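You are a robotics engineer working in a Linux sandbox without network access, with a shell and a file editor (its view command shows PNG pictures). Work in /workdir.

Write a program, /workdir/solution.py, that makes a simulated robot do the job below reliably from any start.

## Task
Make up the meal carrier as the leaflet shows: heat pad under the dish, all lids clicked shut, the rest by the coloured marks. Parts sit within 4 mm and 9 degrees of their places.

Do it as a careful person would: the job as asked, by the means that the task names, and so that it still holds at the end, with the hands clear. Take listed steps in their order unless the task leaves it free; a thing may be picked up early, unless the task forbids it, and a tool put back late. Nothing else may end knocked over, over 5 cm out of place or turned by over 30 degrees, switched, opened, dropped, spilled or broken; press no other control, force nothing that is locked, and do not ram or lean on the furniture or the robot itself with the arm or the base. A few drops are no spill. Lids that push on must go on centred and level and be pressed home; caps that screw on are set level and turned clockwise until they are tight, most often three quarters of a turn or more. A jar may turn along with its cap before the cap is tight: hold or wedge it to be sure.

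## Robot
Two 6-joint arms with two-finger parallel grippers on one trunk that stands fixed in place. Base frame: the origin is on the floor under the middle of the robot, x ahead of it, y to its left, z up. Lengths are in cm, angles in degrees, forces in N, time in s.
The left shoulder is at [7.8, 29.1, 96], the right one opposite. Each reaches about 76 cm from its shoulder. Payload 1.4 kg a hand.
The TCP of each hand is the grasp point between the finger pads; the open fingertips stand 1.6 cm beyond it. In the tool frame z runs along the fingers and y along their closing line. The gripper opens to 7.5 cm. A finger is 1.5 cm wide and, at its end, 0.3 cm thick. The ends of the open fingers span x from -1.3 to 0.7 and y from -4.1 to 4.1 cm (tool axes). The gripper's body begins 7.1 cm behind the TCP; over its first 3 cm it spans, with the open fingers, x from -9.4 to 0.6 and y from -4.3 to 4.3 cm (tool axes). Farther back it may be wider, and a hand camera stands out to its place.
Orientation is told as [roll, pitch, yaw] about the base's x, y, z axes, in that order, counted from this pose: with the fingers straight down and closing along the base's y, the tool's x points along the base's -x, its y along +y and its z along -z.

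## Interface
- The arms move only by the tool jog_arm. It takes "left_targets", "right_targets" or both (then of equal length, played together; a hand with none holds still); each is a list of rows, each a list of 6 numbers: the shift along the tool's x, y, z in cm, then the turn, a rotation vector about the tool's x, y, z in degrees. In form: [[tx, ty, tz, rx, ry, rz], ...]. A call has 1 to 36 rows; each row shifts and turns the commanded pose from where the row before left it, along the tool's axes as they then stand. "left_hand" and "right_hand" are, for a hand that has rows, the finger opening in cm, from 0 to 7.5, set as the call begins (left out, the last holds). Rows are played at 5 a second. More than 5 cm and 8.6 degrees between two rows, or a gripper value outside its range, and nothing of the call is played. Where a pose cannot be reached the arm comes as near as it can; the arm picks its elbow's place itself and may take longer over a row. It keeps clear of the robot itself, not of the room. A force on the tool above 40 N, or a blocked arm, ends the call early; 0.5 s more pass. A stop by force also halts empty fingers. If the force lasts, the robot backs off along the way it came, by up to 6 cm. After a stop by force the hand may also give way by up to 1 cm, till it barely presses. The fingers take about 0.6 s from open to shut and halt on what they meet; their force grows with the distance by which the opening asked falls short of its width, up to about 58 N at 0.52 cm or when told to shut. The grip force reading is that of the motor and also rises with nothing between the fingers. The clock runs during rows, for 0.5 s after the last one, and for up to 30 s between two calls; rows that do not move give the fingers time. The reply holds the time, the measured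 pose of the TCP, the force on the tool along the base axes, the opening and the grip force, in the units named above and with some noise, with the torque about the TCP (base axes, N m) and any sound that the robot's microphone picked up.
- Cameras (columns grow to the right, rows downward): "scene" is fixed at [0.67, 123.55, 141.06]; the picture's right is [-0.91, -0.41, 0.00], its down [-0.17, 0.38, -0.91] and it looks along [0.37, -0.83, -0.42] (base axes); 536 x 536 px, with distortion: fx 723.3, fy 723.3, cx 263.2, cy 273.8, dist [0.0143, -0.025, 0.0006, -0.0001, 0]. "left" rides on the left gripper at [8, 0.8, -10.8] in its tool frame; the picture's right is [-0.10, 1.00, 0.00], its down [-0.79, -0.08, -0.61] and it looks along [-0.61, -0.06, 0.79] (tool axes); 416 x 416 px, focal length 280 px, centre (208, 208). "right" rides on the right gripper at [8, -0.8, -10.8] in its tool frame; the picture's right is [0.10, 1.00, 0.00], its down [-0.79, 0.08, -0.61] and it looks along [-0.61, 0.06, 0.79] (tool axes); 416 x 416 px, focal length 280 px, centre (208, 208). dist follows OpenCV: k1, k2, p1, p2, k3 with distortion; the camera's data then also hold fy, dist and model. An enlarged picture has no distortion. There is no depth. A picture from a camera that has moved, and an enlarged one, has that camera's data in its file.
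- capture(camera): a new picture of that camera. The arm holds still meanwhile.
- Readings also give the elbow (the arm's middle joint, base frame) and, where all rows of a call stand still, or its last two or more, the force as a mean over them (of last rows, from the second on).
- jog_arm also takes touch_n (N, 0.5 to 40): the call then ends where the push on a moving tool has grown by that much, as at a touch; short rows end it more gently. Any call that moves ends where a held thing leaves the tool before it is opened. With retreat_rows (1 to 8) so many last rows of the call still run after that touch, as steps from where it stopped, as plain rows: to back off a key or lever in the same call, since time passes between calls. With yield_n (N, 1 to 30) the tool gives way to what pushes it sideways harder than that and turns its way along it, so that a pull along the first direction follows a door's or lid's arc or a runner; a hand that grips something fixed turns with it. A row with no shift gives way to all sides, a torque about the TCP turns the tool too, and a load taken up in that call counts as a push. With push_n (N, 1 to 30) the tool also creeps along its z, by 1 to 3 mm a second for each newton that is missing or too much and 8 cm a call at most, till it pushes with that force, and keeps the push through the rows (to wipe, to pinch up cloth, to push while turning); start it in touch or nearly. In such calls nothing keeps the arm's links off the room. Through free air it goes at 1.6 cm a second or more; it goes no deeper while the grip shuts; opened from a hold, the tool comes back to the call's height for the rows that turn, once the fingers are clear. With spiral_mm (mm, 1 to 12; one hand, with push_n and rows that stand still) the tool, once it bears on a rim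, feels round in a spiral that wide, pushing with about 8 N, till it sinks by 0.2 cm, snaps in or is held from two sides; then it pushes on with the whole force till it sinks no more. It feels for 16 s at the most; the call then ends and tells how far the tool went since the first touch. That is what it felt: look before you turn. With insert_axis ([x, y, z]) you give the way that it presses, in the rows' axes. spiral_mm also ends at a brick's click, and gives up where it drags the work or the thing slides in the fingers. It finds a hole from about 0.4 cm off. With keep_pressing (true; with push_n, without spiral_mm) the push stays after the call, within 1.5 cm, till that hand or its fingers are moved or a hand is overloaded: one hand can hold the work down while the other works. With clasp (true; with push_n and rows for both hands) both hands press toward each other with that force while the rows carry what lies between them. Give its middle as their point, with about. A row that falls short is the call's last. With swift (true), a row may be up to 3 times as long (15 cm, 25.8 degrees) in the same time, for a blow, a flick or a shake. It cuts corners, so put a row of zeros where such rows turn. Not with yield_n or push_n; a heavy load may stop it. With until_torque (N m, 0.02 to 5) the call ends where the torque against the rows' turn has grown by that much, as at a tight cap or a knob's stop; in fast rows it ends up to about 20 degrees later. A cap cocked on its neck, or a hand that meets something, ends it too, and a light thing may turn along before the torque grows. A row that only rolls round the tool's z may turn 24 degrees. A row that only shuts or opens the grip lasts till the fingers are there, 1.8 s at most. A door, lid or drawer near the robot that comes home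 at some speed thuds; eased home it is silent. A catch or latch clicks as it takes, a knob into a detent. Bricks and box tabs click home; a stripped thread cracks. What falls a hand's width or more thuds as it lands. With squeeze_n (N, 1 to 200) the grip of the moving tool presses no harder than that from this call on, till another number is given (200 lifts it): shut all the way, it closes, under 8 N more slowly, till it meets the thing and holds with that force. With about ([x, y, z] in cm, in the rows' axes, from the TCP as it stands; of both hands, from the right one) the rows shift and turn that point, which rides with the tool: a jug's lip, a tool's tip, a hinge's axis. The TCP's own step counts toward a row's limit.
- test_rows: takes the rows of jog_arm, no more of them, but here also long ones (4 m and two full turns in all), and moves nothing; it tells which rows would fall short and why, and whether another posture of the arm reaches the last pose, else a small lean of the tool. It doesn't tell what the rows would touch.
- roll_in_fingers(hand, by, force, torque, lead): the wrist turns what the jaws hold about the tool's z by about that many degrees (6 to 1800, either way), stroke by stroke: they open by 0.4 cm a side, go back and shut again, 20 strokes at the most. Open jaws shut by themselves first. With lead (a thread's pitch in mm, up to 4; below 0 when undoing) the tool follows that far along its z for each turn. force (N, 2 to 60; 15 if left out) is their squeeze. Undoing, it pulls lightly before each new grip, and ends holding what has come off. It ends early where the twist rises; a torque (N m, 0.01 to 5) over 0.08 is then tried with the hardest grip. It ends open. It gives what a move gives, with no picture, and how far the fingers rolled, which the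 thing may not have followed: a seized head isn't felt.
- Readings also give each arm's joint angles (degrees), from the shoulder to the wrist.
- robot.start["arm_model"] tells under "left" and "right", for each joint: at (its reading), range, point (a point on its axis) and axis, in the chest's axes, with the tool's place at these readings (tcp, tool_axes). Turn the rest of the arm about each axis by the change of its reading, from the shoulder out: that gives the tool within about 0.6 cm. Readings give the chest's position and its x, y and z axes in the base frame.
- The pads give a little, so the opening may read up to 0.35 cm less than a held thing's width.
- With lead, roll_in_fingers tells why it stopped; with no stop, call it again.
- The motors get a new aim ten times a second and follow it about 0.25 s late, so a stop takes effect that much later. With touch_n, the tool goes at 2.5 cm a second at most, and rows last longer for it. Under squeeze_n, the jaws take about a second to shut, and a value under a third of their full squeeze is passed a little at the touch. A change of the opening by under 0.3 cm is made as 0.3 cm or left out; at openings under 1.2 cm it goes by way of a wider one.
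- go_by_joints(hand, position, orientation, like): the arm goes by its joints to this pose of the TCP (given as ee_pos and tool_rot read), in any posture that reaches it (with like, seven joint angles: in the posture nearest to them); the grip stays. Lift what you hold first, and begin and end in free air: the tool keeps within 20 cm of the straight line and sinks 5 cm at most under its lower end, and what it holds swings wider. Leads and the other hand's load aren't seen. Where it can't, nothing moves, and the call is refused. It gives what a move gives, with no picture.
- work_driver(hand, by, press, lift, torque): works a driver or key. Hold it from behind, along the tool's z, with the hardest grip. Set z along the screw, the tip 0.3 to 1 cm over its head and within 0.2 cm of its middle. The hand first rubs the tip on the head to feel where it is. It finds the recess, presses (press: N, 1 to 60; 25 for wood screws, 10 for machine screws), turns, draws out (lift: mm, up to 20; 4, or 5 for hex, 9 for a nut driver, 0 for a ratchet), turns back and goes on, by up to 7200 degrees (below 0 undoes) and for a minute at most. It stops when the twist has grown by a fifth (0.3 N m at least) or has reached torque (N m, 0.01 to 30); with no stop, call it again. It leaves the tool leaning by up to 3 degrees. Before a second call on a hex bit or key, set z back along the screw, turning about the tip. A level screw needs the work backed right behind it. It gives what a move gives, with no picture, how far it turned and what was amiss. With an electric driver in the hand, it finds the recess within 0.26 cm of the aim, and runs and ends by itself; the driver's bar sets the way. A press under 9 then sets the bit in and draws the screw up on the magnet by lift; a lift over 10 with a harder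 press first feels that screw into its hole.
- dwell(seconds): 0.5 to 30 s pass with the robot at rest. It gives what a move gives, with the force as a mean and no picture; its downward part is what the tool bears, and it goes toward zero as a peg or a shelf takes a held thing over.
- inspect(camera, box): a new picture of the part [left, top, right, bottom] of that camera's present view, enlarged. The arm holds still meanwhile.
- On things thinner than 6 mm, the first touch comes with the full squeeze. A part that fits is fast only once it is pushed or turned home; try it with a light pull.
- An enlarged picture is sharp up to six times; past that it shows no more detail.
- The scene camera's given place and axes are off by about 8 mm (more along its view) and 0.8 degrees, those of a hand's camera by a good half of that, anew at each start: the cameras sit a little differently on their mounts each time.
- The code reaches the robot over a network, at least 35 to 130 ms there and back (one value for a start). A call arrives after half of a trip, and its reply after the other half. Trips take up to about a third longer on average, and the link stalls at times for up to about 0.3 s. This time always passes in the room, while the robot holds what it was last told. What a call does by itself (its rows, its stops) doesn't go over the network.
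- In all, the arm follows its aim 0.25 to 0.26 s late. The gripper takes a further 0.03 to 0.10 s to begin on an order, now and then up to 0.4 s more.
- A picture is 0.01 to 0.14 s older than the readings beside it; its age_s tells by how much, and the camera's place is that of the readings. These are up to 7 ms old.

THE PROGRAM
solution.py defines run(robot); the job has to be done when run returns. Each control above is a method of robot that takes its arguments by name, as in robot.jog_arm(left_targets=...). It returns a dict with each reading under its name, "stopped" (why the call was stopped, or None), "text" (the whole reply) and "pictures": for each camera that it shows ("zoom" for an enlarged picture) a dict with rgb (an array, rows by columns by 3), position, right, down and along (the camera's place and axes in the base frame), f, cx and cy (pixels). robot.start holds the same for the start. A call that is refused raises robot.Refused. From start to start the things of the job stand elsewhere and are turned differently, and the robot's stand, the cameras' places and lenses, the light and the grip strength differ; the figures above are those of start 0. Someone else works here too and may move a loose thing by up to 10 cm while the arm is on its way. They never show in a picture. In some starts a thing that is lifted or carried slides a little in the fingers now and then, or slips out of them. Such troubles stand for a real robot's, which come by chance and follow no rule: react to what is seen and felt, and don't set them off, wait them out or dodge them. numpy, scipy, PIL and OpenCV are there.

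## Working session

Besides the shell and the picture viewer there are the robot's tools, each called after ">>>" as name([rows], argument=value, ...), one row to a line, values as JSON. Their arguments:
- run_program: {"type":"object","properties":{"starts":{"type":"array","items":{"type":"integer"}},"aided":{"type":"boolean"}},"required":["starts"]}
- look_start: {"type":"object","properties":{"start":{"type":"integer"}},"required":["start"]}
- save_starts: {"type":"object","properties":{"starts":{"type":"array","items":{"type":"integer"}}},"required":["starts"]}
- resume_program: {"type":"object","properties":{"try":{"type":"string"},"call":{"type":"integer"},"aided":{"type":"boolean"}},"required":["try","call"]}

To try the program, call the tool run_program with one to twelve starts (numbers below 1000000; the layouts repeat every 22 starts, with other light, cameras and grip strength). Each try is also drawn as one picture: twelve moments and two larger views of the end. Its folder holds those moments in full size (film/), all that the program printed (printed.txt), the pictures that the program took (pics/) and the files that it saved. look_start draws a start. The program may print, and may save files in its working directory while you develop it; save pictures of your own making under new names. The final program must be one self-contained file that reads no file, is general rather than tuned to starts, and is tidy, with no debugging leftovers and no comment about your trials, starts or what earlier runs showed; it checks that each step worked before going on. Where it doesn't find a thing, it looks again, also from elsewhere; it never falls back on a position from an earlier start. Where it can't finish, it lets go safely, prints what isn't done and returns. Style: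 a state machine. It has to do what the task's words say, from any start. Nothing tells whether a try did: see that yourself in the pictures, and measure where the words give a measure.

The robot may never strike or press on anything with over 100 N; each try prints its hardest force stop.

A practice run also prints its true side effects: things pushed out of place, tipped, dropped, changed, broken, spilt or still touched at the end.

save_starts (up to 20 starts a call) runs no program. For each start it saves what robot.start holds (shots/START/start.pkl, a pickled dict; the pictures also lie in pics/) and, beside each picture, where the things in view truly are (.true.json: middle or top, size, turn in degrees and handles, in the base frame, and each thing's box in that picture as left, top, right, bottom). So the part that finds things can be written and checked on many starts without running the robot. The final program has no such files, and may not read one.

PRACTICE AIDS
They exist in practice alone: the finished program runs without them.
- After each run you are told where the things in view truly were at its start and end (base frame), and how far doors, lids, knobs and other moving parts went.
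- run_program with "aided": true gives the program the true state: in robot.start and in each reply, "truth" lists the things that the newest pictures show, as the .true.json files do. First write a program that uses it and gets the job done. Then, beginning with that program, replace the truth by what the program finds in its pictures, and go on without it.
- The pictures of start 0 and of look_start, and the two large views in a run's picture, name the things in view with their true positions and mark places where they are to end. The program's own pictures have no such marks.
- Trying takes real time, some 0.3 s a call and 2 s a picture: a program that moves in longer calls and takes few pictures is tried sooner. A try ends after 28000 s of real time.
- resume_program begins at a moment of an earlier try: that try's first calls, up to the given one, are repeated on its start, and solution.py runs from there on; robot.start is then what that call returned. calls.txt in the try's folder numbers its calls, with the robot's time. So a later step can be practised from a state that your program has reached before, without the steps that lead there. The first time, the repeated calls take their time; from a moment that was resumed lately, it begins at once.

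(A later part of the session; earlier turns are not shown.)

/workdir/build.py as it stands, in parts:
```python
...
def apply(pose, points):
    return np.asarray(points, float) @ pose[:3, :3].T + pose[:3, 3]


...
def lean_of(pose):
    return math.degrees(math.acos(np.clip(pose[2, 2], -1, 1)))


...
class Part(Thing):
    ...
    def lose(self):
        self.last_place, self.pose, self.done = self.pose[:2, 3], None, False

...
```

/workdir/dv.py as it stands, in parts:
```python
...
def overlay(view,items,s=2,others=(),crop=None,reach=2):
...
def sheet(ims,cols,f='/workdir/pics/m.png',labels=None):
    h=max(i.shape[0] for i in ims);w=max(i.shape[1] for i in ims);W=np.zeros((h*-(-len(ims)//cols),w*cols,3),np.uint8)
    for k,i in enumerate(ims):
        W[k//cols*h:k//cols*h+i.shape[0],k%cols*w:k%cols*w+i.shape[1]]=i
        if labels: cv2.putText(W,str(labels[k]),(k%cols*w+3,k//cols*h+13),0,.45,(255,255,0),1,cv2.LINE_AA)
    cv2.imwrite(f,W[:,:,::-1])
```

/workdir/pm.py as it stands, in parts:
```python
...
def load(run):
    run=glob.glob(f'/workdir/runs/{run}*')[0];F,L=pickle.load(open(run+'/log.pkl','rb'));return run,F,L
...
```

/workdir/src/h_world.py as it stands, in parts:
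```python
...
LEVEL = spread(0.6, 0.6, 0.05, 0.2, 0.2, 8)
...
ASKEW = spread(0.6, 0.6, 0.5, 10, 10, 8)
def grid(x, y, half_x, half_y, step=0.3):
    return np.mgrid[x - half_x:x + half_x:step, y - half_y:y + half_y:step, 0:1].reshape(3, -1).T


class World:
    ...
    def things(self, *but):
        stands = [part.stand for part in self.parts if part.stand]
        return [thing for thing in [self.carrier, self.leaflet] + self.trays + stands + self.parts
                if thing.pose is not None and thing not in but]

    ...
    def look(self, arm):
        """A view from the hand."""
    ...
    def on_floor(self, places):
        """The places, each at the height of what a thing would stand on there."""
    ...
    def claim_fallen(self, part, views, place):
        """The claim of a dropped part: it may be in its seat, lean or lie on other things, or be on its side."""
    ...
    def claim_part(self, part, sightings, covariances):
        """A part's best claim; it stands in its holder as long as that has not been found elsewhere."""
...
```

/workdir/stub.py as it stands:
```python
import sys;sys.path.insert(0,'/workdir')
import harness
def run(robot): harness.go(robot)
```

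>>> run_program(starts=[112,113,114,115,116,117,118,119,120,121,122,123])

```text
start 112: the program ran to its end; ended at 1172 s after 670 calls; force stops 0; side effects: none; picture: runs/041_start112/film.png
truly, at the start (base frame, cm): meal carrier middle [48.2, 8.9, 77.8], turned -91.0 degrees; heat pad middle [60.3, 36.6, 77.2], turned -91.0 degrees; dinner dish middle [39.6, 37.1, 78.7], turned -91.0 degrees; finger roll middle [58.7, 49.0, 78.4], turned -91.0 degrees; easy grip fork middle [43.2, 51.7, 77.4], turned -1.0 degrees; easy grip spoon middle [43.2, 46.5, 77.4], turned -1.0 degrees; soup pot middle [45.4, -24.1, 78.9], turned -91.0 degrees; pea pot middle [45.3, -32.4, 78.9], turned -91.0 degrees; custard pot middle [45.5, -15.8, 78.9], turned -91.0 degrees; feeding cup middle [53.6, -32.5, 80.4], turned -91.0 degrees; drinking straw middle [61.0, -33.2, 83.1], turned -91.0 degrees; butter portion middle [53.0, -15.2, 77.3], turned -91.0 degrees; jam portion middle [59.8, -15.2, 77.3], turned -91.0 degrees; little salt pot middle [56.9, -19.4, 78.6], turned -91.0 degrees; little pepper pot middle [61.0, -22.4, 78.6], turned -91.0 degrees; diet peg middle [61.1, -27.7, 78.3], turned -91.0 degrees
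truly, at the end (base frame, cm): meal carrier middle [48.2, 8.9, 77.8], turned -91.0 degrees; dinner dish middle [47.5, 19.1, 80.5], turned -91.0 degrees; finger roll middle [47.4, 8.2, 80.4], turned -91.0 degrees; easy grip fork middle [38.7, 17.9, 79.8], turned -90.0 degrees; easy grip spoon middle [38.6, 0.1, 79.8], turned -90.0 degrees; soup pot middle [57.2, 22.2, 79.9], turned -124.0 degrees; pea pot middle [57.2, 14.1, 79.9], turned -28.0 degrees; custard pot middle [57.1, 6.0, 79.9], turned -67.0 degrees; feeding cup middle [56.9, -3.7, 81.0], turned -63.0 degrees; drinking straw middle [57.0, -3.7, 84.2], turned -61.0 degrees; butter portion middle [50.0, 0.8, 79.7], turned -97.0 degrees; jam portion middle [44.4, 0.9, 79.7], turned -107.0 degrees; little salt pot middle [51.1, -5.8, 80.2], turned -107.0 degrees; little pepper pot middle [47.3, -5.8, 80.2], turned -64.0 degrees; diet peg middle [43.3, -5.7, 79.7], turned -67.0 degrees; dish lid middle [47.5, 19.1, 83.6], turned 89.0 degrees
The carrier is made up.

start 113: the program ran to its end; ended at 1218 s after 688 calls; force stops 0; side effects: none; picture: runs/041_start113/film.png
truly, at the start (base frame, cm): meal carrier middle [51.8, 5.4, 77.8], turned -91.0 degrees; heat pad middle [63.8, 33.1, 77.2], turned -91.0 degrees; dinner dish middle [43.1, 33.5, 78.7], turned -91.0 degrees; finger roll middle [62.3, 45.5, 78.4], turned -91.0 degrees; easy grip fork middle [46.8, 48.2, 77.4], turned -1.0 degrees; easy grip spoon middle [46.7, 43.0, 77.4], turned -1.0 degrees; soup pot middle [48.9, -27.6, 78.9], turned -91.0 degrees; pea pot middle [48.8, -35.9, 78.9], turned -91.0 degrees; custard pot middle [49.0, -19.3, 78.9], turned -91.0 degrees; feeding cup middle [57.1, -36.0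, 80.4], turned -91.0 degrees; drinking straw middle [64.5, -36.8, 83.1], turned -91.0 degrees; butter portion middle [56.5, -18.7, 77.3], turned -91.0 degrees; jam portion middle [63.3, -18.8, 77.3], turned -91.0 degrees; little salt pot middle [60.4, -23.0, 78.6], turned -91.0 degrees; little pepper pot middle [64.6, -26.0, 78.6], turned -91.0 degrees; diet peg middle [64.6, -31.3, 78.3], turned -91.0 degrees
truly, at the end (base frame, cm): meal carrier middle [51.8, 5.4, 77.8], turned -91.0 degrees; dinner dish middle [51.0, 15.7, 80.5], turned -91.0 degrees; finger roll middle [50.9, 4.7, 80.4], turned -91.0 degrees; easy grip fork middle [42.1, 14.2, 79.8], turned -92.0 degrees; easy grip spoon middle [42.0, -3.4, 79.8], turned -90.0 degrees; soup pot middle [60.9, 18.8, 79.9], turned -36.0 degrees; pea pot middle [60.8, 10.6, 79.9], turned -35.0 degrees; custard pot middle [60.6, 2.3, 79.9], turned -53.0 degrees; feeding cup middle [60.5, -7.2, 81.0], turned -63.0 degrees; drinking straw middle [60.5, -7.2, 84.2], turned -59.0 degrees; butter portion middle [53.6, -2.8, 79.7], turned -98.0 degrees; jam portion middle [48.0, -2.7, 79.7], turned -101.0 degrees; little salt pot middle [54.7, -9.4, 80.2], turned -102.0 degrees; little pepper pot middle [50.9, -9.4, 80.2], turned -70.0 degrees; diet peg middle [46.7, -9.4, 79.7], turned -76.0 degrees; dish lid middle [51.0, 15.7, 83.6], turned 89.0 degrees
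The carrier is made up.

start 114: the program ran to its end; ended at 1219 s after 673 calls; force stops 0; side effects: none; picture: runs/041_start114/film.png
truly, at the start (base frame, cm): meal carrier middle [48.2, 16.0, 77.8], turned -91.0 degrees; heat pad middle [60.3, 43.7, 77.2], turned -91.0 degrees; dinner dish middle [39.6, 44.1, 78.7], turned -91.0 degrees; finger roll middle [58.7, 56.1, 78.4], turned -91.0 degrees; easy grip fork middle [43.3, 58.8, 77.4], turned -1.0 degrees; easy grip spoon middle [43.2, 53.6, 77.4], turned -1.0 degrees; soup pot middle [45.4, -17.0, 78.9], turned -91.0 degrees; pea pot middle [45.3, -25.3, 78.9], turned -91.0 degrees; custard pot middle [45.5, -8.7, 78.9], turned -91.0 degrees; feeding cup middle [53.6, -25.4, 80.4], turned -91.0 degrees; drinking straw middle [61.0, -26.2, 83.1], turned -91.0 degrees; butter portion middle [53.0, -8.1, 77.3], turned -91.0 degrees; jam portion middle [59.8, -8.2, 77.3], turned -91.0 degrees; little salt pot middle [56.9, -12.3, 78.6], turned -91.0 degrees; little pepper pot middle [61.0, -15.4, 78.6], turned -91.0 degrees; diet peg middle [61.1, -20.7, 78.3], turned -91.0 degrees
truly, at the end (base frame, cm): meal carrier middle [48.2, 16.0, 77.8], turned -91.0 degrees; dinner dish middle [47.5, 26.1, 80.5], turned -91.0 degrees; finger roll middle [47.3, 15.3, 80.4], turned -91.0 degrees; easy grip fork middle [38.8, 24.9, 79.8], turned -90.0 degrees; easy grip spoon middle [38.5, 7.3, 79.8], turned -90.0 degrees; soup pot middle [57.3, 29.3, 79.9], turned -46.0 degrees; pea pot middle [57.3, 21.1, 79.9], turned 8.0 degrees; custard pot middle [57.1, 13.0, 79.9], turned -73.0 degrees; feeding cup middle [57.0, 3.3, 81.0], turned -70.0 degrees; drinking straw middle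 [56.9, 3.3, 84.2], turned -60.0 degrees; butter portion middle [50.1, 7.7, 79.7], turned -62.0 degrees; jam portion middle [44.4, 7.9, 79.7], turned -89.0 degrees; little salt pot middle [51.1, 1.2, 80.2], turned -95.0 degrees; little pepper pot middle [47.2, 1.1, 80.2], turned -64.0 degrees; diet peg middle [43.3, 1.3, 79.7], turned -51.0 degrees; dish lid middle [47.5, 26.1, 83.6], turned 89.0 degrees
The carrier is made up.

start 115: the program ran to its end; ended at 1139 s after 647 calls; force stops 0; side effects: none; picture: runs/041_start115/film.png
truly, at the start (base frame, cm): meal carrier middle [48.2, 8.9, 77.8], turned -91.0 degrees; heat pad middle [60.3, 36.6, 77.2], turned -91.0 degrees; dinner dish middle [39.6, 37.0, 78.7], turned -91.0 degrees; finger roll middle [58.7, 49.0, 78.4], turned -91.0 degrees; easy grip fork middle [43.3, 51.7, 77.4], turned -1.0 degrees; easy grip spoon middle [43.2, 46.5, 77.4], turned -1.0 degrees; soup pot middle [45.4, -24.1, 78.9], turned -91.0 degrees; pea pot middle [45.3, -32.4, 78.9], turned -91.0 degrees; custard pot middle [45.5, -15.8, 78.9], turned -91.0 degrees; feeding cup middle [53.6, -32.5, 80.4], turned -91.0 degrees; drinking straw middle [61.0, -33.3, 83.1], turned -91.0 degrees; butter portion middle [53.0, -15.2, 77.3], turned -91.0 degrees; jam portion middle [59.8, -15.3, 77.3], turned -91.0 degrees; little salt pot middle [56.9, -19.4, 78.6], turned -91.0 degrees; little pepper pot middle [61.0, -22.5, 78.6], turned -91.0 degrees; diet peg middle [61.1, -27.8, 78.3], turned -91.0 degrees
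truly, at the end (base frame, cm): meal carrier middle [48.2, 8.9, 77.8], turned -91.0 degrees; dinner dish middle [47.5, 19.2, 80.5], turned -91.0 degrees; finger roll middle [47.3, 8.3, 80.4], turned -92.0 degrees; easy grip fork middle [38.8, 17.8, 79.8], turned -90.0 degrees; easy grip spoon middle [38.5, 0.2, 79.8], turned -91.0 degrees; soup pot middle [57.3, 22.2, 79.9], turned -121.0 degrees; pea pot middle [57.2, 14.1, 79.9], turned -32.0 degrees; custard pot middle [57.2, 5.9, 79.9], turned -61.0 degrees; feeding cup middle [57.0, -3.7, 81.0], turned -63.0 degrees; drinking straw middle [56.9, -3.8, 84.3], turned -59.0 degrees; butter portion middle [50.0, 0.7, 79.7], turned -90.0 degrees; jam portion middle [44.3, 0.8, 79.7], turned -87.0 degrees; little salt pot middle [51.1, -5.8, 80.2], turned -98.0 degrees; little pepper pot middle [47.2, -5.9, 80.2], turned -63.0 degrees; diet peg middle [43.3, -5.8, 79.7], turned -85.0 degrees; dish lid middle [47.5, 19.2, 83.6], turned 89.0 degrees
The carrier is made up.

start 116: the program ran to its end; ended at 1304 s after 746 calls; force stops 0; side effects: none; picture: runs/041_start116/film.png
truly, at the start (base frame, cm): meal carrier middle [51.8, 5.4, 77.8], turned -91.0 degrees; heat pad middle [63.8, 33.1, 77.2], turned -91.0 degrees; dinner dish middle [43.1, 33.5, 78.7], turned -91.0 degrees; finger roll middle [62.2, 45.5, 78.4], turned -91.0 degrees; easy grip fork middle [46.8, 48.2, 77.4], turned -1.0 degrees; easy grip spoon middle [46.7, 43.0, 77.4], turned -1.0 degrees; soup pot middle [48.9, -27.6, 78.9], turned -91.0 degrees; pea pot middle [48.8, -35.9, 78.9], turned -91.0 degrees; custard pot middle [49.0, -19.3, 78.9], turned -91.0 degrees; feeding cup middle [57.1, -36.0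, 80.4], turned -91.0 degrees; drinking straw middle [64.5, -36.8, 83.1], turned -91.0 degrees; butter portion middle [56.5, -18.7, 77.3], turned -91.0 degrees; jam portion middle [63.3, -18.8, 77.3], turned -91.0 degrees; little salt pot middle [60.4, -22.9, 78.6], turned -91.0 degrees; little pepper pot middle [64.6, -26.0, 78.6], turned -91.0 degrees; diet peg middle [64.6, -31.3, 78.3], turned -91.0 degrees
truly, at the end (base frame, cm): meal carrier middle [51.8, 5.4, 77.8], turned -91.0 degrees; dinner dish middle [51.1, 15.7, 80.5], turned -91.0 degrees; finger roll middle [50.9, 4.7, 80.4], turned -91.0 degrees; easy grip fork middle [42.3, 14.3, 79.8], turned -91.0 degrees; easy grip spoon middle [42.0, -3.4, 79.8], turned -91.0 degrees; soup pot middle [60.9, 18.8, 79.9], turned -45.0 degrees; pea pot middle [60.8, 10.6, 79.9], turned -36.0 degrees; custard pot middle [60.7, 2.5, 79.9], turned -57.0 degrees; feeding cup middle [60.5, -7.2, 81.0], turned -68.0 degrees; drinking straw middle [60.5, -7.2, 84.2], turned -61.0 degrees; butter portion middle [53.6, -2.8, 79.7], turned -93.0 degrees; jam portion middle [47.9, -2.6, 79.7], turned -91.0 degrees; little salt pot middle [54.5, -9.4, 80.2], turned -101.0 degrees; little pepper pot middle [50.9, -9.4, 80.2], turned -63.0 degrees; diet peg middle [46.8, -9.3, 79.7], turned -63.0 degrees; dish lid middle [51.1, 15.7, 83.6], turned 90.0 degrees
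The carrier is made up.

start 117: the program ran to its end; ended at 1213 s after 657 calls; force stops 0; side effects: none; picture: runs/041_start117/film.png
truly, at the start (base frame, cm): meal carrier middle [48.2, 8.9, 77.8], turned -91.0 degrees; heat pad middle [60.3, 36.6, 77.2], turned -91.0 degrees; dinner dish middle [39.6, 37.1, 78.7], turned -91.0 degrees; finger roll middle [58.7, 49.0, 78.4], turned -91.0 degrees; easy grip fork middle [43.2, 51.7, 77.4], turned -1.0 degrees; easy grip spoon middle [43.2, 46.5, 77.4], turned -1.0 degrees; soup pot middle [45.4, -24.1, 78.9], turned -91.0 degrees; pea pot middle [45.3, -32.4, 78.9], turned -91.0 degrees; custard pot middle [45.5, -15.8, 78.9], turned -91.0 degrees; feeding cup middle [53.6, -32.5, 80.4], turned -91.0 degrees; drinking straw middle [61.0, -33.2, 83.1], turned -91.0 degrees; butter portion middle [53.0, -15.2, 77.3], turned -91.0 degrees; jam portion middle [59.8, -15.2, 77.3], turned -91.0 degrees; little salt pot middle [56.9, -19.4, 78.6], turned -91.0 degrees; little pepper pot middle [61.0, -22.4, 78.6], turned -91.0 degrees; diet peg middle [61.1, -27.7, 78.3], turned -91.0 degrees
truly, at the end (base frame, cm): meal carrier middle [48.2, 8.9, 77.8], turned -91.0 degrees; dinner dish middle [47.5, 19.1, 80.5], turned -91.0 degrees; finger roll middle [47.4, 8.2, 80.4], turned -91.0 degrees; easy grip fork middle [38.8, 17.8, 79.8], turned -90.0 degrees; easy grip spoon middle [38.4, 0.2, 79.8], turned -92.0 degrees; soup pot middle [57.3, 22.3, 79.9], turned -23.0 degrees; pea pot middle [57.2, 14.2, 79.9], turned -33.0 degrees; custard pot middle [57.1, 5.8, 79.9], turned -60.0 degrees; feeding cup middle [57.0, -3.6, 81.0], turned -71.0 degrees; drinking straw middle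 [56.9, -3.7, 84.3], turned -53.0 degrees; butter portion middle [50.0, 0.8, 79.7], turned -101.0 degrees; jam portion middle [44.4, 0.9, 79.7], turned -112.0 degrees; little salt pot middle [51.2, -5.9, 80.2], turned -87.0 degrees; little pepper pot middle [47.4, -5.9, 80.2], turned -70.0 degrees; diet peg middle [43.3, -5.7, 79.7], turned -72.0 degrees; dish lid middle [47.5, 19.1, 83.6], turned 90.0 degrees
The carrier is made up.

start 118: the program ran to its end; ended at 1293 s after 730 calls; force stops 0; side effects: none; picture: runs/041_start118/film.png
truly, at the start (base frame, cm): meal carrier middle [51.8, 5.4, 77.8], turned -91.0 degrees; heat pad middle [63.8, 33.1, 77.2], turned -91.0 degrees; dinner dish middle [43.1, 33.5, 78.7], turned -91.0 degrees; finger roll middle [62.3, 45.5, 78.4], turned -91.0 degrees; easy grip fork middle [46.8, 48.2, 77.4], turned -1.0 degrees; easy grip spoon middle [46.7, 43.0, 77.4], turned -1.0 degrees; soup pot middle [48.9, -27.6, 78.9], turned -91.0 degrees; pea pot middle [48.8, -35.9, 78.9], turned -91.0 degrees; custard pot middle [49.0, -19.3, 78.9], turned -91.0 degrees; feeding cup middle [57.1, -36.0, 80.4], turned -91.0 degrees; drinking straw middle [64.5, -36.8, 83.1], turned -91.0 degrees; butter portion middle [56.5, -18.7, 77.3], turned -91.0 degrees; jam portion middle [63.3, -18.8, 77.3], turned -91.0 degrees; little salt pot middle [60.4, -23.0, 78.6], turned -91.0 degrees; little pepper pot middle [64.6, -26.0, 78.6], turned -91.0 degrees; diet peg middle [64.6, -31.3, 78.3], turned -91.0 degrees
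truly, at the end (base frame, cm): meal carrier middle [51.8, 5.4, 77.8], turned -91.0 degrees; dinner dish middle [51.0, 15.7, 80.5], turned -91.0 degrees; finger roll middle [50.9, 4.6, 80.4], turned -91.0 degrees; easy grip fork middle [42.2, 14.1, 79.8], turned -90.0 degrees; easy grip spoon middle [42.1, -3.4, 79.8], turned -90.0 degrees; soup pot middle [60.7, 18.7, 79.9], turned -29.0 degrees; pea pot middle [60.8, 10.6, 79.9], turned -39.0 degrees; custard pot middle [60.7, 2.4, 79.9], turned -49.0 degrees; feeding cup middle [60.5, -7.3, 81.0], turned -62.0 degrees; drinking straw middle [60.5, -7.4, 84.2], turned -57.0 degrees; butter portion middle [53.6, -2.8, 79.7], turned -96.0 degrees; jam portion middle [47.9, -2.7, 79.7], turned -95.0 degrees; little salt pot middle [54.5, -9.4, 80.2], turned -96.0 degrees; little pepper pot middle [50.7, -9.5, 80.2], turned -70.0 degrees; diet peg middle [46.7, -9.3, 79.7], turned -74.0 degrees; dish lid middle [51.0, 15.7, 83.6], turned 89.0 degrees
The carrier is made up.

start 119: the program ran to its end; ended at 1210 s after 674 calls; force stops 0; side effects: none; picture: runs/041_start119/film.png
truly, at the start (base frame, cm): meal carrier middle [48.2, 8.9, 77.8], turned -91.0 degrees; heat pad middle [60.3, 36.6, 77.2], turned -91.0 degrees; dinner dish middle [39.6, 37.0, 78.7], turned -91.0 degrees; finger roll middle [58.7, 49.0, 78.4], turned -91.0 degrees; easy grip fork middle [43.3, 51.7, 77.4], turned -1.0 degrees; easy grip spoon middle [43.2, 46.5, 77.4], turned -1.0 degrees; soup pot middle [45.4, -24.1, 78.9], turned -91.0 degrees; pea pot middle [45.3, -32.4, 78.9], turned -91.0 degrees; custard pot middle [45.5, -15.8, 78.9], turned -91.0 degrees; feeding cup middle [53.6, -32.5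, 80.4], turned -91.0 degrees; drinking straw middle [61.0, -33.3, 83.1], turned -91.0 degrees; butter portion middle [53.0, -15.2, 77.3], turned -91.0 degrees; jam portion middle [59.8, -15.3, 77.3], turned -91.0 degrees; little salt pot middle [56.9, -19.4, 78.6], turned -91.0 degrees; little pepper pot middle [61.0, -22.5, 78.6], turned -91.0 degrees; diet peg middle [61.1, -27.8, 78.3], turned -91.0 degrees
truly, at the end (base frame, cm): meal carrier middle [48.2, 8.9, 77.8], turned -91.0 degrees; dinner dish middle [47.5, 19.2, 80.5], turned -91.0 degrees; finger roll middle [47.4, 8.2, 80.4], turned -91.0 degrees; easy grip fork middle [38.8, 17.8, 79.8], turned -90.0 degrees; easy grip spoon middle [38.6, 0.2, 79.8], turned -90.0 degrees; soup pot middle [57.2, 22.4, 79.9], turned -42.0 degrees; pea pot middle [57.2, 14.1, 79.9], turned -40.0 degrees; custard pot middle [57.1, 5.9, 79.9], turned -68.0 degrees; feeding cup middle [56.9, -3.8, 81.0], turned -64.0 degrees; drinking straw middle [56.9, -3.7, 84.3], turned -67.0 degrees; butter portion middle [50.1, 0.7, 79.7], turned -89.0 degrees; jam portion middle [44.4, 0.7, 79.7], turned -99.0 degrees; little salt pot middle [51.0, -6.0, 80.2], turned -94.0 degrees; little pepper pot middle [47.4, -5.9, 80.2], turned -63.0 degrees; diet peg middle [43.3, -5.9, 79.7], turned -53.0 degrees; dish lid middle [47.5, 19.2, 83.6], turned 89.0 degrees
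The carrier is made up.

start 120: the program ran to its end; ended at 1261 s after 675 calls; force stops 0; side effects: none; picture: runs/041_start120/film.png
truly, at the start (base frame, cm): meal carrier middle [51.8, 5.4, 77.8], turned -91.0 degrees; heat pad middle [63.8, 33.1, 77.2], turned -91.0 degrees; dinner dish middle [43.1, 33.5, 78.7], turned -91.0 degrees; finger roll middle [62.3, 45.5, 78.4], turned -91.0 degrees; easy grip fork middle [46.8, 48.2, 77.4], turned -1.0 degrees; easy grip spoon middle [46.7, 43.0, 77.4], turned -1.0 degrees; soup pot middle [48.9, -27.6, 78.9], turned -91.0 degrees; pea pot middle [48.8, -35.9, 78.9], turned -91.0 degrees; custard pot middle [49.0, -19.3, 78.9], turned -91.0 degrees; feeding cup middle [57.1, -36.0, 80.4], turned -91.0 degrees; drinking straw middle [64.5, -36.8, 83.1], turned -91.0 degrees; butter portion middle [56.5, -18.7, 77.3], turned -91.0 degrees; jam portion middle [63.3, -18.8, 77.3], turned -91.0 degrees; little salt pot middle [60.4, -23.0, 78.6], turned -91.0 degrees; little pepper pot middle [64.6, -26.0, 78.6], turned -91.0 degrees; diet peg middle [64.6, -31.3, 78.3], turned -91.0 degrees
truly, at the end (base frame, cm): meal carrier middle [51.8, 5.4, 77.8], turned -91.0 degrees; dinner dish middle [50.9, 15.7, 80.5], turned -90.0 degrees; finger roll middle [50.8, 4.7, 80.4], turned -91.0 degrees; easy grip fork middle [42.4, 14.3, 79.8], turned -89.0 degrees; easy grip spoon middle [42.0, -3.3, 79.8], turned -91.0 degrees; soup pot middle [60.8, 18.8, 79.9], turned -31.0 degrees; pea pot middle [60.8, 10.6, 79.9], turned -39.0 degrees; custard pot middle [60.7, 2.4, 79.9], turned -58.0 degrees; feeding cup middle [60.6, -7.2, 81.0], turned -60.0 degrees; drinking straw middle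 [60.5, -7.2, 84.2], turned -58.0 degrees; butter portion middle [53.6, -2.8, 79.7], turned -107.0 degrees; jam portion middle [48.0, -2.7, 79.7], turned -99.0 degrees; little salt pot middle [54.5, -9.5, 80.2], turned -90.0 degrees; little pepper pot middle [50.9, -9.4, 80.2], turned -79.0 degrees; diet peg middle [46.9, -9.3, 79.7], turned -68.0 degrees; dish lid middle [50.9, 15.7, 83.6], turned 90.0 degrees
The carrier is made up.

start 121: the program ran to its end; ended at 1187 s after 625 calls; force stops 0; side effects: none; picture: runs/041_start121/film.png
truly, at the start (base frame, cm): meal carrier middle [48.2, 8.9, 77.8], turned -91.0 degrees; heat pad middle [60.3, 36.6, 77.2], turned -91.0 degrees; dinner dish middle [39.6, 37.1, 78.7], turned -91.0 degrees; finger roll middle [58.7, 49.0, 78.4], turned -91.0 degrees; easy grip fork middle [43.2, 51.7, 77.4], turned -1.0 degrees; easy grip spoon middle [43.2, 46.5, 77.4], turned -1.0 degrees; soup pot middle [45.4, -24.1, 78.9], turned -91.0 degrees; pea pot middle [45.3, -32.4, 78.9], turned -91.0 degrees; custard pot middle [45.5, -15.8, 78.9], turned -91.0 degrees; feeding cup middle [53.6, -32.5, 80.4], turned -91.0 degrees; drinking straw middle [61.0, -33.2, 83.1], turned -91.0 degrees; butter portion middle [53.0, -15.2, 77.3], turned -91.0 degrees; jam portion middle [59.8, -15.2, 77.3], turned -91.0 degrees; little salt pot middle [56.9, -19.4, 78.6], turned -91.0 degrees; little pepper pot middle [61.0, -22.4, 78.6], turned -91.0 degrees; dish lid middle [50.9, 36.9, 77.8], turned -91.0 degrees
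truly, at the end (base frame, cm): meal carrier middle [48.2, 8.9, 77.8], turned -91.0 degrees; dinner dish middle [47.5, 19.1, 80.5], turned -91.0 degrees; finger roll middle [47.4, 8.1, 80.4], turned -91.0 degrees; easy grip fork middle [43.2, 51.7, 77.4], turned -1.0 degrees; easy grip spoon middle [43.2, 46.5, 77.4], turned -1.0 degrees; soup pot middle [57.3, 22.3, 79.9], turned -126.0 degrees; pea pot middle [57.2, 14.0, 79.9], turned -31.0 degrees; custard pot middle [56.9, 6.0, 79.9], turned -66.0 degrees; feeding cup middle [57.0, -3.7, 81.0], turned -63.0 degrees; drinking straw middle [56.9, -3.7, 84.3], turned -59.0 degrees; butter portion middle [49.9, 0.6, 79.7], turned -93.0 degrees; jam portion middle [44.3, 0.7, 79.7], turned -106.0 degrees; little salt pot middle [41.9, -21.9, 77.5], turned -147.0 degrees; little pepper pot middle [47.3, -5.9, 80.2], turned -62.0 degrees; diet peg middle [43.2, -5.9, 79.7], turned -72.0 degrees; dish lid middle [47.5, 19.1, 83.6], turned 89.0 degrees
Stopped: the salt is out of reach.
Not done: salt, spoon, fork.

start 122: the program ran to its end; ended at 1269 s after 723 calls; force stops 0; side effects: none; picture: runs/041_start122/film.png
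truly, at the start (base frame, cm): meal carrier middle [51.8, 5.4, 77.8], turned -91.0 degrees; heat pad middle [63.8, 33.1, 77.2], turned -91.0 degrees; dinner dish middle [43.1, 33.5, 78.7], turned -91.0 degrees; finger roll middle [62.3, 45.5, 78.4], turned -91.0 degrees; easy grip fork middle [46.8, 48.2, 77.4], turned -1.0 degrees; easy grip spoon middle [46.7, 43.0, 77.4], turned -1.0 degrees; soup pot middle [48.9, -27.6, 78.9], turned -91.0 degrees; pea pot middle [48.8, -35.9, 78.9], turned -91.0 degrees; custard pot middle [49.0, -19.3, 78.9], turned -91.0 degrees; feeding cup middle [57.1, -36.0, 80.4], turned -91.0 degrees; drinking straw middle [64.5, -36.8, 83.1], turned -91.0 degrees; butter portion middle [56.5, -18.7, 77.3], turned -91.0 degrees; jam portion middle [63.3, -18.8, 77.3], turned -91.0 degrees; little salt pot middle [60.4, -23.0, 78.6], turned -91.0 degrees; little pepper pot middle [64.6, -26.0, 78.6], turned -91.0 degrees; diet peg middle [64.6, -31.3, 78.3], turned -91.0 degrees
truly, at the end (base frame, cm): meal carrier middle [51.8, 5.4, 77.8], turned -91.0 degrees; dinner dish middle [51.0, 15.6, 80.5], turned -91.0 degrees; finger roll middle [50.9, 4.7, 80.4], turned -90.0 degrees; easy grip fork middle [42.2, 14.3, 79.8], turned -92.0 degrees; easy grip spoon middle [41.9, -3.4, 79.8], turned -90.0 degrees; soup pot middle [60.8, 18.8, 79.9], turned -26.0 degrees; pea pot middle [60.8, 10.6, 79.9], turned -37.0 degrees; custard pot middle [60.6, 2.4, 79.9], turned -51.0 degrees; feeding cup middle [60.5, -7.2, 81.0], turned -65.0 degrees; drinking straw middle [60.5, -7.2, 84.2], turned -61.0 degrees; butter portion middle [53.5, -2.8, 79.7], turned -105.0 degrees; jam portion middle [48.0, -2.8, 79.7], turned -107.0 degrees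; little salt pot middle [54.6, -9.3, 80.2], turned -94.0 degrees; little pepper pot middle [50.9, -9.4, 80.2], turned -67.0 degrees; diet peg middle [46.7, -9.3, 79.7], turned -83.0 degrees; dish lid middle [51.0, 15.6, 83.6], turned 89.0 degrees
The carrier is made up.

start 123: the program ran to its end; ended at 1194 s after 673 calls; force stops 0; side effects: none; picture: runs/041_start123/film.png
truly, at the start (base frame, cm): meal carrier middle [48.2, 8.9, 77.8], turned -91.0 degrees; heat pad middle [60.3, 36.6, 77.2], turned -91.0 degrees; dinner dish middle [39.6, 37.1, 78.7], turned -91.0 degrees; finger roll middle [58.7, 49.0, 78.4], turned -91.0 degrees; easy grip fork middle [43.2, 51.7, 77.4], turned -1.0 degrees; easy grip spoon middle [43.2, 46.5, 77.4], turned -1.0 degrees; soup pot middle [45.4, -24.1, 78.9], turned -91.0 degrees; pea pot middle [45.3, -32.4, 78.9], turned -91.0 degrees; custard pot middle [45.5, -15.8, 78.9], turned -91.0 degrees; feeding cup middle [53.6, -32.5, 80.4], turned -91.0 degrees; drinking straw middle [61.0, -33.2, 83.1], turned -91.0 degrees; butter portion middle [53.0, -15.2, 77.3], turned -91.0 degrees; jam portion middle [59.8, -15.2, 77.3], turned -91.0 degrees; little salt pot middle [56.9, -19.4, 78.6], turned -91.0 degrees; little pepper pot middle [61.0, -22.4, 78.6], turned -91.0 degrees; diet peg middle [61.1, -27.7, 78.3], turned -91.0 degrees
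truly, at the end (base frame, cm): meal carrier middle [48.2, 8.9, 77.8], turned -91.0 degrees; dinner dish middle [47.5, 19.1, 80.5], turned -91.0 degrees; finger roll middle [47.3, 8.2, 80.4], turned -90.0 degrees; easy grip fork middle [38.7, 17.7, 79.8], turned -90.0 degrees; easy grip spoon middle [38.5, 0.2, 79.8], turned -90.0 degrees; soup pot middle [57.3, 22.2, 79.9], turned -44.0 degrees; pea pot middle [57.2, 14.2, 79.9], turned -24.0 degrees; custard pot middle [57.1, 5.9, 79.9], turned -65.0 degrees; feeding cup middle [57.0, -3.6, 81.0], turned -56.0 degrees; drinking straw middle [57.0, -3.5, 84.2], turned -58.0 degrees; butter portion middle [49.9, 0.8, 79.7], turned -109.0 degrees; jam portion middle [44.4, 0.8, 79.7], turned -100.0 degrees; little salt pot middle [51.2, -5.8, 80.2], turned -96.0 degrees; little pepper pot middle [47.3, -5.8, 80.2], turned -63.0 degrees; diet peg middle [43.3, -5.7, 79.7], turned -83.0 degrees; dish lid middle [47.5, 19.1, 83.6], turned 89.0 degrees
The carrier is made up.
```

```bash
cd /workdir; ls runs/041_start121 | head; cat runs/041_start121/printed.txt; head -5 runs/041_start121/calls.txt | cut -c1-250; tail -45 runs/041_start121/calls.txt | cut -c1-230; ls runs/041_start121/pics | tail -14; for s in $(seq 112 123); do echo $s $(grep -ciE "stopped|left the tool" runs/041_start$s/calls.txt); done
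```

```text
calls.txt
film
film.png
pics
printed.txt
solution.py
Stopped: the salt is out of reach.
Not done: salt, spoon, fork.
1 2.2 s jog_arm
2 2.3 s capture
3 5.4 s jog_arm
4 5.5 s capture
5 9.5 s jog_arm
581 1046.2 s jog_arm
582 1048.4 s jog_arm
583 1048.5 s capture
584 1050.6 s jog_arm
585 1051.7 s jog_arm
586 1052.7 s jog_arm
587 1053.5 s go_by_joints
588 1054.7 s jog_arm
589 1056.5 s jog_arm
590 1057.7 s jog_arm
591 1060.7 s jog_arm
592 1063.4 s jog_arm
593 1063.5 s capture
594 1066.3 s jog_arm
595 1066.4 s capture
596 1069.8 s jog_arm
597 1069.9 s capture
598 1107.9 s jog_arm
599 1109.7 s jog_arm
600 1109.8 s capture
601 1113.7 s jog_arm
602 1115.4 s jog_arm
603 1116.8 s jog_arm
604 1118.2 s jog_arm
605 1119.6 s jog_arm
606 1121.0 s jog_arm
607 1122.4 s jog_arm
608 1123.8 s jog_arm
609 1125.2 s jog_arm
610 1126.6 s jog_arm
611 1128.0 s jog_arm
612 1129.4 s jog_arm
613 1131.6 s jog_arm
614 1133.0 s jog_arm
615 1135.4 s jog_arm
616 1136.2 s jog_arm
617 1137.4 s jog_arm
618 1140.2 s jog_arm
619 1145.5 s jog_arm
620 1145.6 s capture
621 1148.7 s jog_arm
622 1148.8 s capture
623 1152.3 s jog_arm
624 1152.4 s capture
625 1187.0 s jog_arm
645_right.json
645_right.png
647_right.json
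647_right.png
649_right.json
649_right.png
652_right.json
652_right.png
673_right.json
673_right.png
675_right.json
675_right.png
677_right.json
677_right.png
112 0
113 0
114 0
115 0
116 0
117 0
118 0
119 0
120 0
121 0
122 0
123 0
```

View /workdir/runs/041_start121/film.png

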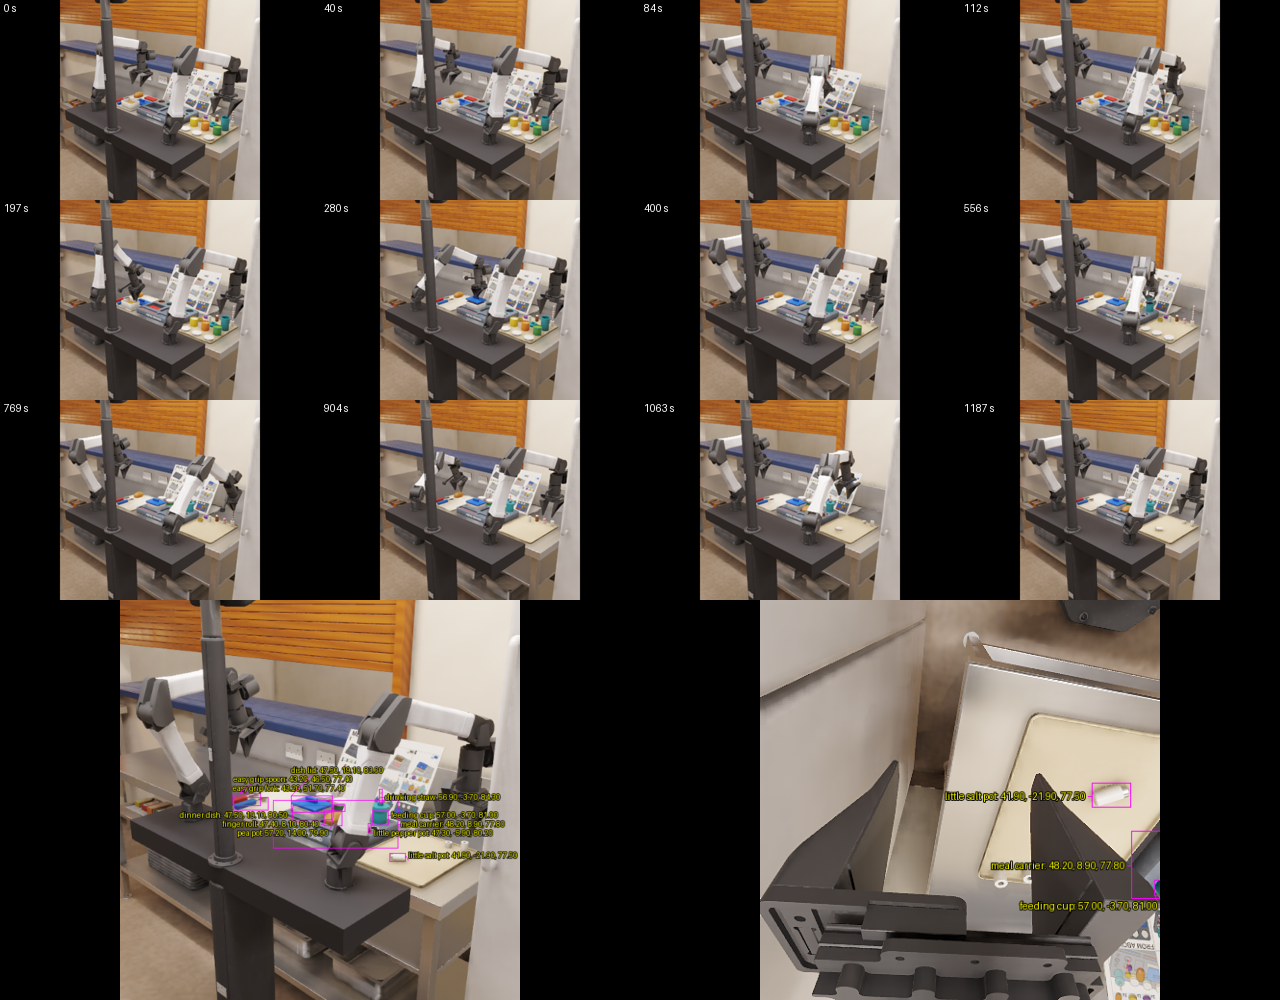

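```bash
cd /workdir && ls runs/041_start121/pics | grep png | tail -12 && python3 - <<'E'
from dv import sheet
import cv2,glob
fs=sorted(glob.glob('runs/041_start121/pics/*.png'))[-9:]
sheet([cv2.imread(f)[...,::-1].copy() for f in fs],3,labels=[f.split('/')[-1] for f in fs])
E
```

```text
616_zoom.png
625_right.png
626_zoom.png
628_right.png
634_right.png
645_right.png
647_right.png
649_right.png
652_right.png
673_right.png
675_right.png
677_right.png
```

View /workdir/pics/m.png

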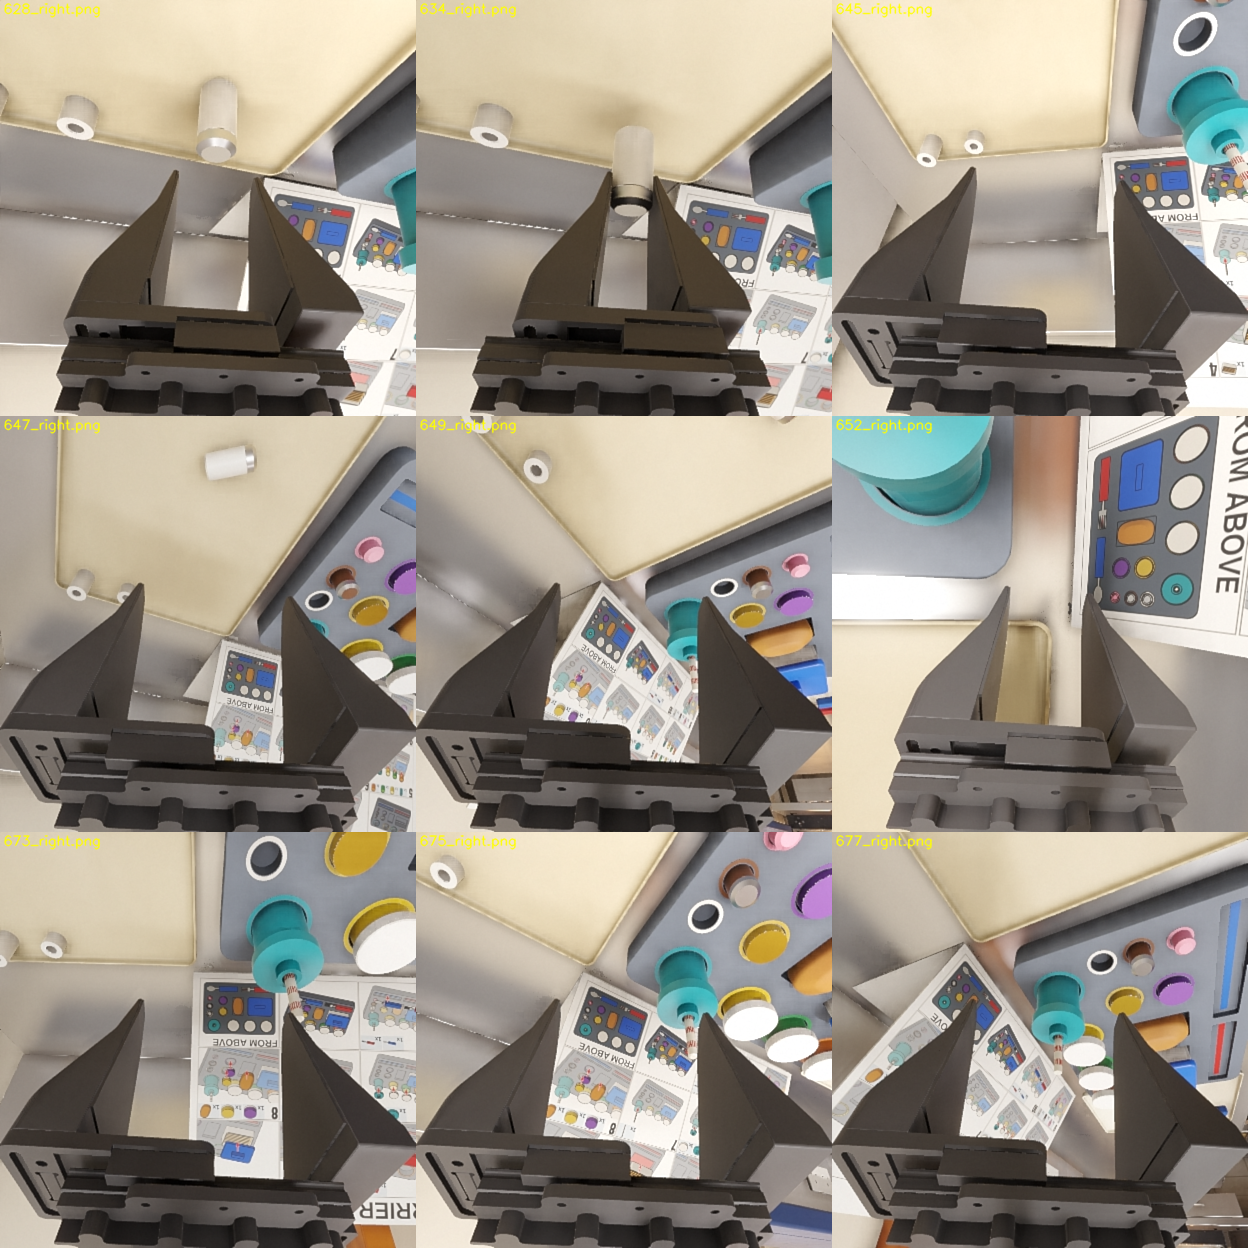

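```bash
cd /workdir && cp stub.py solution.py; grep -h "fallen.*lean" runs/03[89]*/log.txt | grep -v straw | sed -E 's/ +fallen (.*) at .*merit ([0-9.]+).* lean ([0-9]+).*/\1 \2 \3/' | sort | awk '{k=$1; if($2=="lid"){k=$1$2;$2=$3;$3=$4}; a[k]=a[k]" "$2"("$3")"} END{for(k in a) print k, a[k]}'
```

```text
roll  0.252(7)
snaplid  0.236(0) 0.287(12) 0.294(0) 0.334(1)
dishlid  0.240(1) 0.254(15) 0.267(5)
salt  0.099(112) 0.127(90) 0.141(96) 0.143(90) 0.160(90) 0.175(90) 0.184(89) 0.196(90) 0.196(94) 0.220(90) 0.236(93)
pepper  0.049(90) 0.149(90) 0.157(90) 0.171(90) 0.179(90) 0.231(92) 0.232(95) 0.244(81) 0.247(90)
peg  0.045(46) 0.047(90) 0.057(31) 0.059(16) 0.070(28) 0.071(89) 0.092(90) 0.097(101) 0.103(90) 0.124(94) 0.124(98) 0.127(89) 0.164(89)
cuplid  0.138(5) 0.148(5) 0.253(0) 0.257(2) 0.294(32) 0.335(10)
```

>>> run_program(starts=[121])

```text
start 121: the program ran to its end; ended at 1223 s after 689 calls; force stops 0; side effects: none; picture: runs/042_start121/film.png
truly, at the start (base frame, cm): meal carrier middle [48.2, 8.9, 77.8], turned -91.0 degrees; heat pad middle [60.3, 36.6, 77.2], turned -91.0 degrees; dinner dish middle [39.6, 37.1, 78.7], turned -91.0 degrees; finger roll middle [58.7, 49.0, 78.4], turned -91.0 degrees; easy grip fork middle [43.2, 51.7, 77.4], turned -1.0 degrees; easy grip spoon middle [43.2, 46.5, 77.4], turned -1.0 degrees; soup pot middle [45.4, -24.1, 78.9], turned -91.0 degrees; pea pot middle [45.3, -32.4, 78.9], turned -91.0 degrees; custard pot middle [45.5, -15.8, 78.9], turned -91.0 degrees; feeding cup middle [53.6, -32.5, 80.4], turned -91.0 degrees; drinking straw middle [61.0, -33.2, 83.1], turned -91.0 degrees; butter portion middle [53.0, -15.2, 77.3], turned -91.0 degrees; jam portion middle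 [59.8, -15.2, 77.3], turned -91.0 degrees; little salt pot middle [56.9, -19.4, 78.6], turned -91.0 degrees; little pepper pot middle [61.0, -22.4, 78.6], turned -91.0 degrees; dish lid middle [50.9, 36.9, 77.8], turned -91.0 degrees
truly, at the end (base frame, cm): meal carrier middle [48.2, 8.9, 77.8], turned -91.0 degrees; dinner dish middle [47.5, 19.2, 80.5], turned -91.0 degrees; finger roll middle [47.4, 8.2, 80.4], turned -90.0 degrees; easy grip fork middle [38.7, 17.7, 79.8], turned -92.0 degrees; easy grip spoon middle [38.6, 0.2, 79.8], turned -90.0 degrees; soup pot middle [57.1, 22.4, 79.9], turned -123.0 degrees; pea pot middle [57.1, 14.2, 79.9], turned -34.0 degrees; custard pot middle [56.9, 5.8, 79.9], turned -57.0 degrees; feeding cup middle [57.0, -3.6, 81.0], turned -62.0 degrees; drinking straw middle [56.9, -3.6, 84.2], turned -54.0 degrees; butter portion middle [50.0, 0.7, 79.7], turned -89.0 degrees; jam portion middle [44.3, 0.7, 79.7], turned -109.0 degrees; little salt pot middle [51.1, -5.8, 80.2], turned -94.0 degrees; little pepper pot middle [47.3, -5.8, 80.2], turned -60.0 degrees; diet peg middle [43.2, -5.9, 79.7], turned -72.0 degrees; dish lid middle [47.5, 19.2, 83.6], turned 89.0 degrees
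END 689 1222.8 1571 tries 11111211111111111111 not done 0 []
```

```bash
cd /workdir && cat runs/041_start121/pics/645_right.json; echo; grep -E "salt" runs/042_start121/log.txt | head -5; cat > rp.py <<'E'
from fb import *
import json
def world():
    n=[int(m.group(1)) for l in open('runs/042_start121/log.txt') for m in [re.match(r'\[(\d+) .*\] carry salt',l)] if m][0]
    job,_=pickle.load(open(f'runs/042_start121/ck{n}.pkl','rb'));W=job.world;p=job.part;p.lose();return W,p
def views_of(W,nums,width=7.5):
    arm=W.arms[1];out=[];arm.width=width
    for k in nums:
        pic=json.load(open(f'runs/041_start121/pics/{k}_right.json'));pic=pic.get('camera',pic) if isinstance(pic.get('camera'),dict) else pic
        pic['rgb']=cv2.imread(f'runs/041_start121/pics/{k}_right.png')[...,::-1].copy()
        class R:
            def capture(s,camera): return dict(pictures=dict(right=pic))
        arm.robot=R();out.append(W.look(arm))
    return out
if __name__=='__main__':
    W,p=world();ims=[]
    for nums,place in (((645,647,649),(9,-26)),((673,675,677),(15,-19)),((645,647,649),(-2,-30))):
        views=views_of(W,nums)
        a=W.claim_part(p,[(views,W.on_floor(grid(*place,13,13)))],(LEVEL,ASKEW));b=W.claim_fallen(p,views,place)
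        for m,pose in (a,b): print(nums,round(m,3),None if pose is None else (apply(pose,p.tint.middle),round(lean_of(pose))))
        pose=a[1] if a[0] else b[1]
        ims+=[overlay(v,[(p,pose)] if pose is not None else [],3,W.things(),330) for v in views]
    sheet(ims,3)
E
python3 rp.py
```

```text
{"position": [40.55, -15.22, 103.98], "right": [0.2069, 0.9782, 0.0163], "down": [0.5803, -0.1361, 0.803], "along": [0.7877, -0.1568, -0.5958], "f": 279.6, "cx": 208.0, "cy": 208.0, "age_s": 0.032}
== salt try 1 right cost 0.64 tilt 30 src lean 0 twist 0 lean 0 depth 1.6 sag [ 0.14 -0.29 -0.02 -0.1  -0.01 -0.03] [0.22 2.05 1.35 1.23 1.14 0.85]
[594 t=1059 r=1376] approach salt
   fit@596 salt 65/82 d [-0.12 -0.24 -0.   -0.03  0.01 13.18] at [  8.93 -28.44  -3.24] lean 0.0
[596 t=1063 r=1380] grasp salt
[600 t=1070 r=1386] lift salt
(645, 647, 649) 0 None
(645, 647, 649) 0 None
(673, 675, 677) 0 None
(673, 675, 677) 0.077 (array([  7.46, -19.52,  -2.35]), 90)
(645, 647, 649) 0 None
(645, 647, 649) 0.121 (array([ -5.69, -31.25,  -2.11]), 90)
```

```bash
cd /workdir && cat runs/041_start121/pics/652_right.json && echo && cat > rp2.py <<'E'
from rp import *
from multiprocessing import Pool
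def one(place):
    W,p=world();views=views_of(W,(645,647,649))
    a=W.claim_part(p,[(views,W.on_floor(grid(*place,13,13)))],(LEVEL,ASKEW));b=W.claim_fallen(p,views,place)
    return place,[(round(m,3),None if pose is None else (apply(pose,p.tint.middle),round(lean_of(pose)))) for m,pose in (a,b)]
if __name__=='__main__':
    for r in Pool(2).map(one,[(8.7,-28.3),(8.2,-27.1),(9.1,-24.3),(7.3,-22.2),(10.2,-25.6),(6,-34)]): print(r)
E
python3 rp2.py
```

```text
{"position": [60.5, -9.41, 94.73], "right": [0.9816, -0.0466, 0.1853], "down": [-0.0698, -0.9902, 0.1206], "along": [0.1779, -0.1313, -0.9752], "f": 279.6, "cx": 208.0, "cy": 208.0, "age_s": 0.022}
((8.7, -28.3), [(0, None), (np.float64(0.061), (array([ 15.27, -18.32,  -2.49]), 90))])
((8.2, -27.1), [(0, None), (np.float64(0.062), (array([ 15.27, -18.32,  -2.48]), 90))])
((9.1, -24.3), [(0, None), (np.float64(0.083), (array([ 17.06, -14.07,  -2.54]), 90))])
((7.3, -22.2), [(0, None), (np.float64(0.109), (array([ 18.24, -18.25,  -2.5 ]), 90))])
((10.2, -25.6), [(0, None), (0, None)])
((6, -34), [(0, None), (np.float64(0.113), (array([ -5.64, -31.18,  -2.41]), 88))])
```

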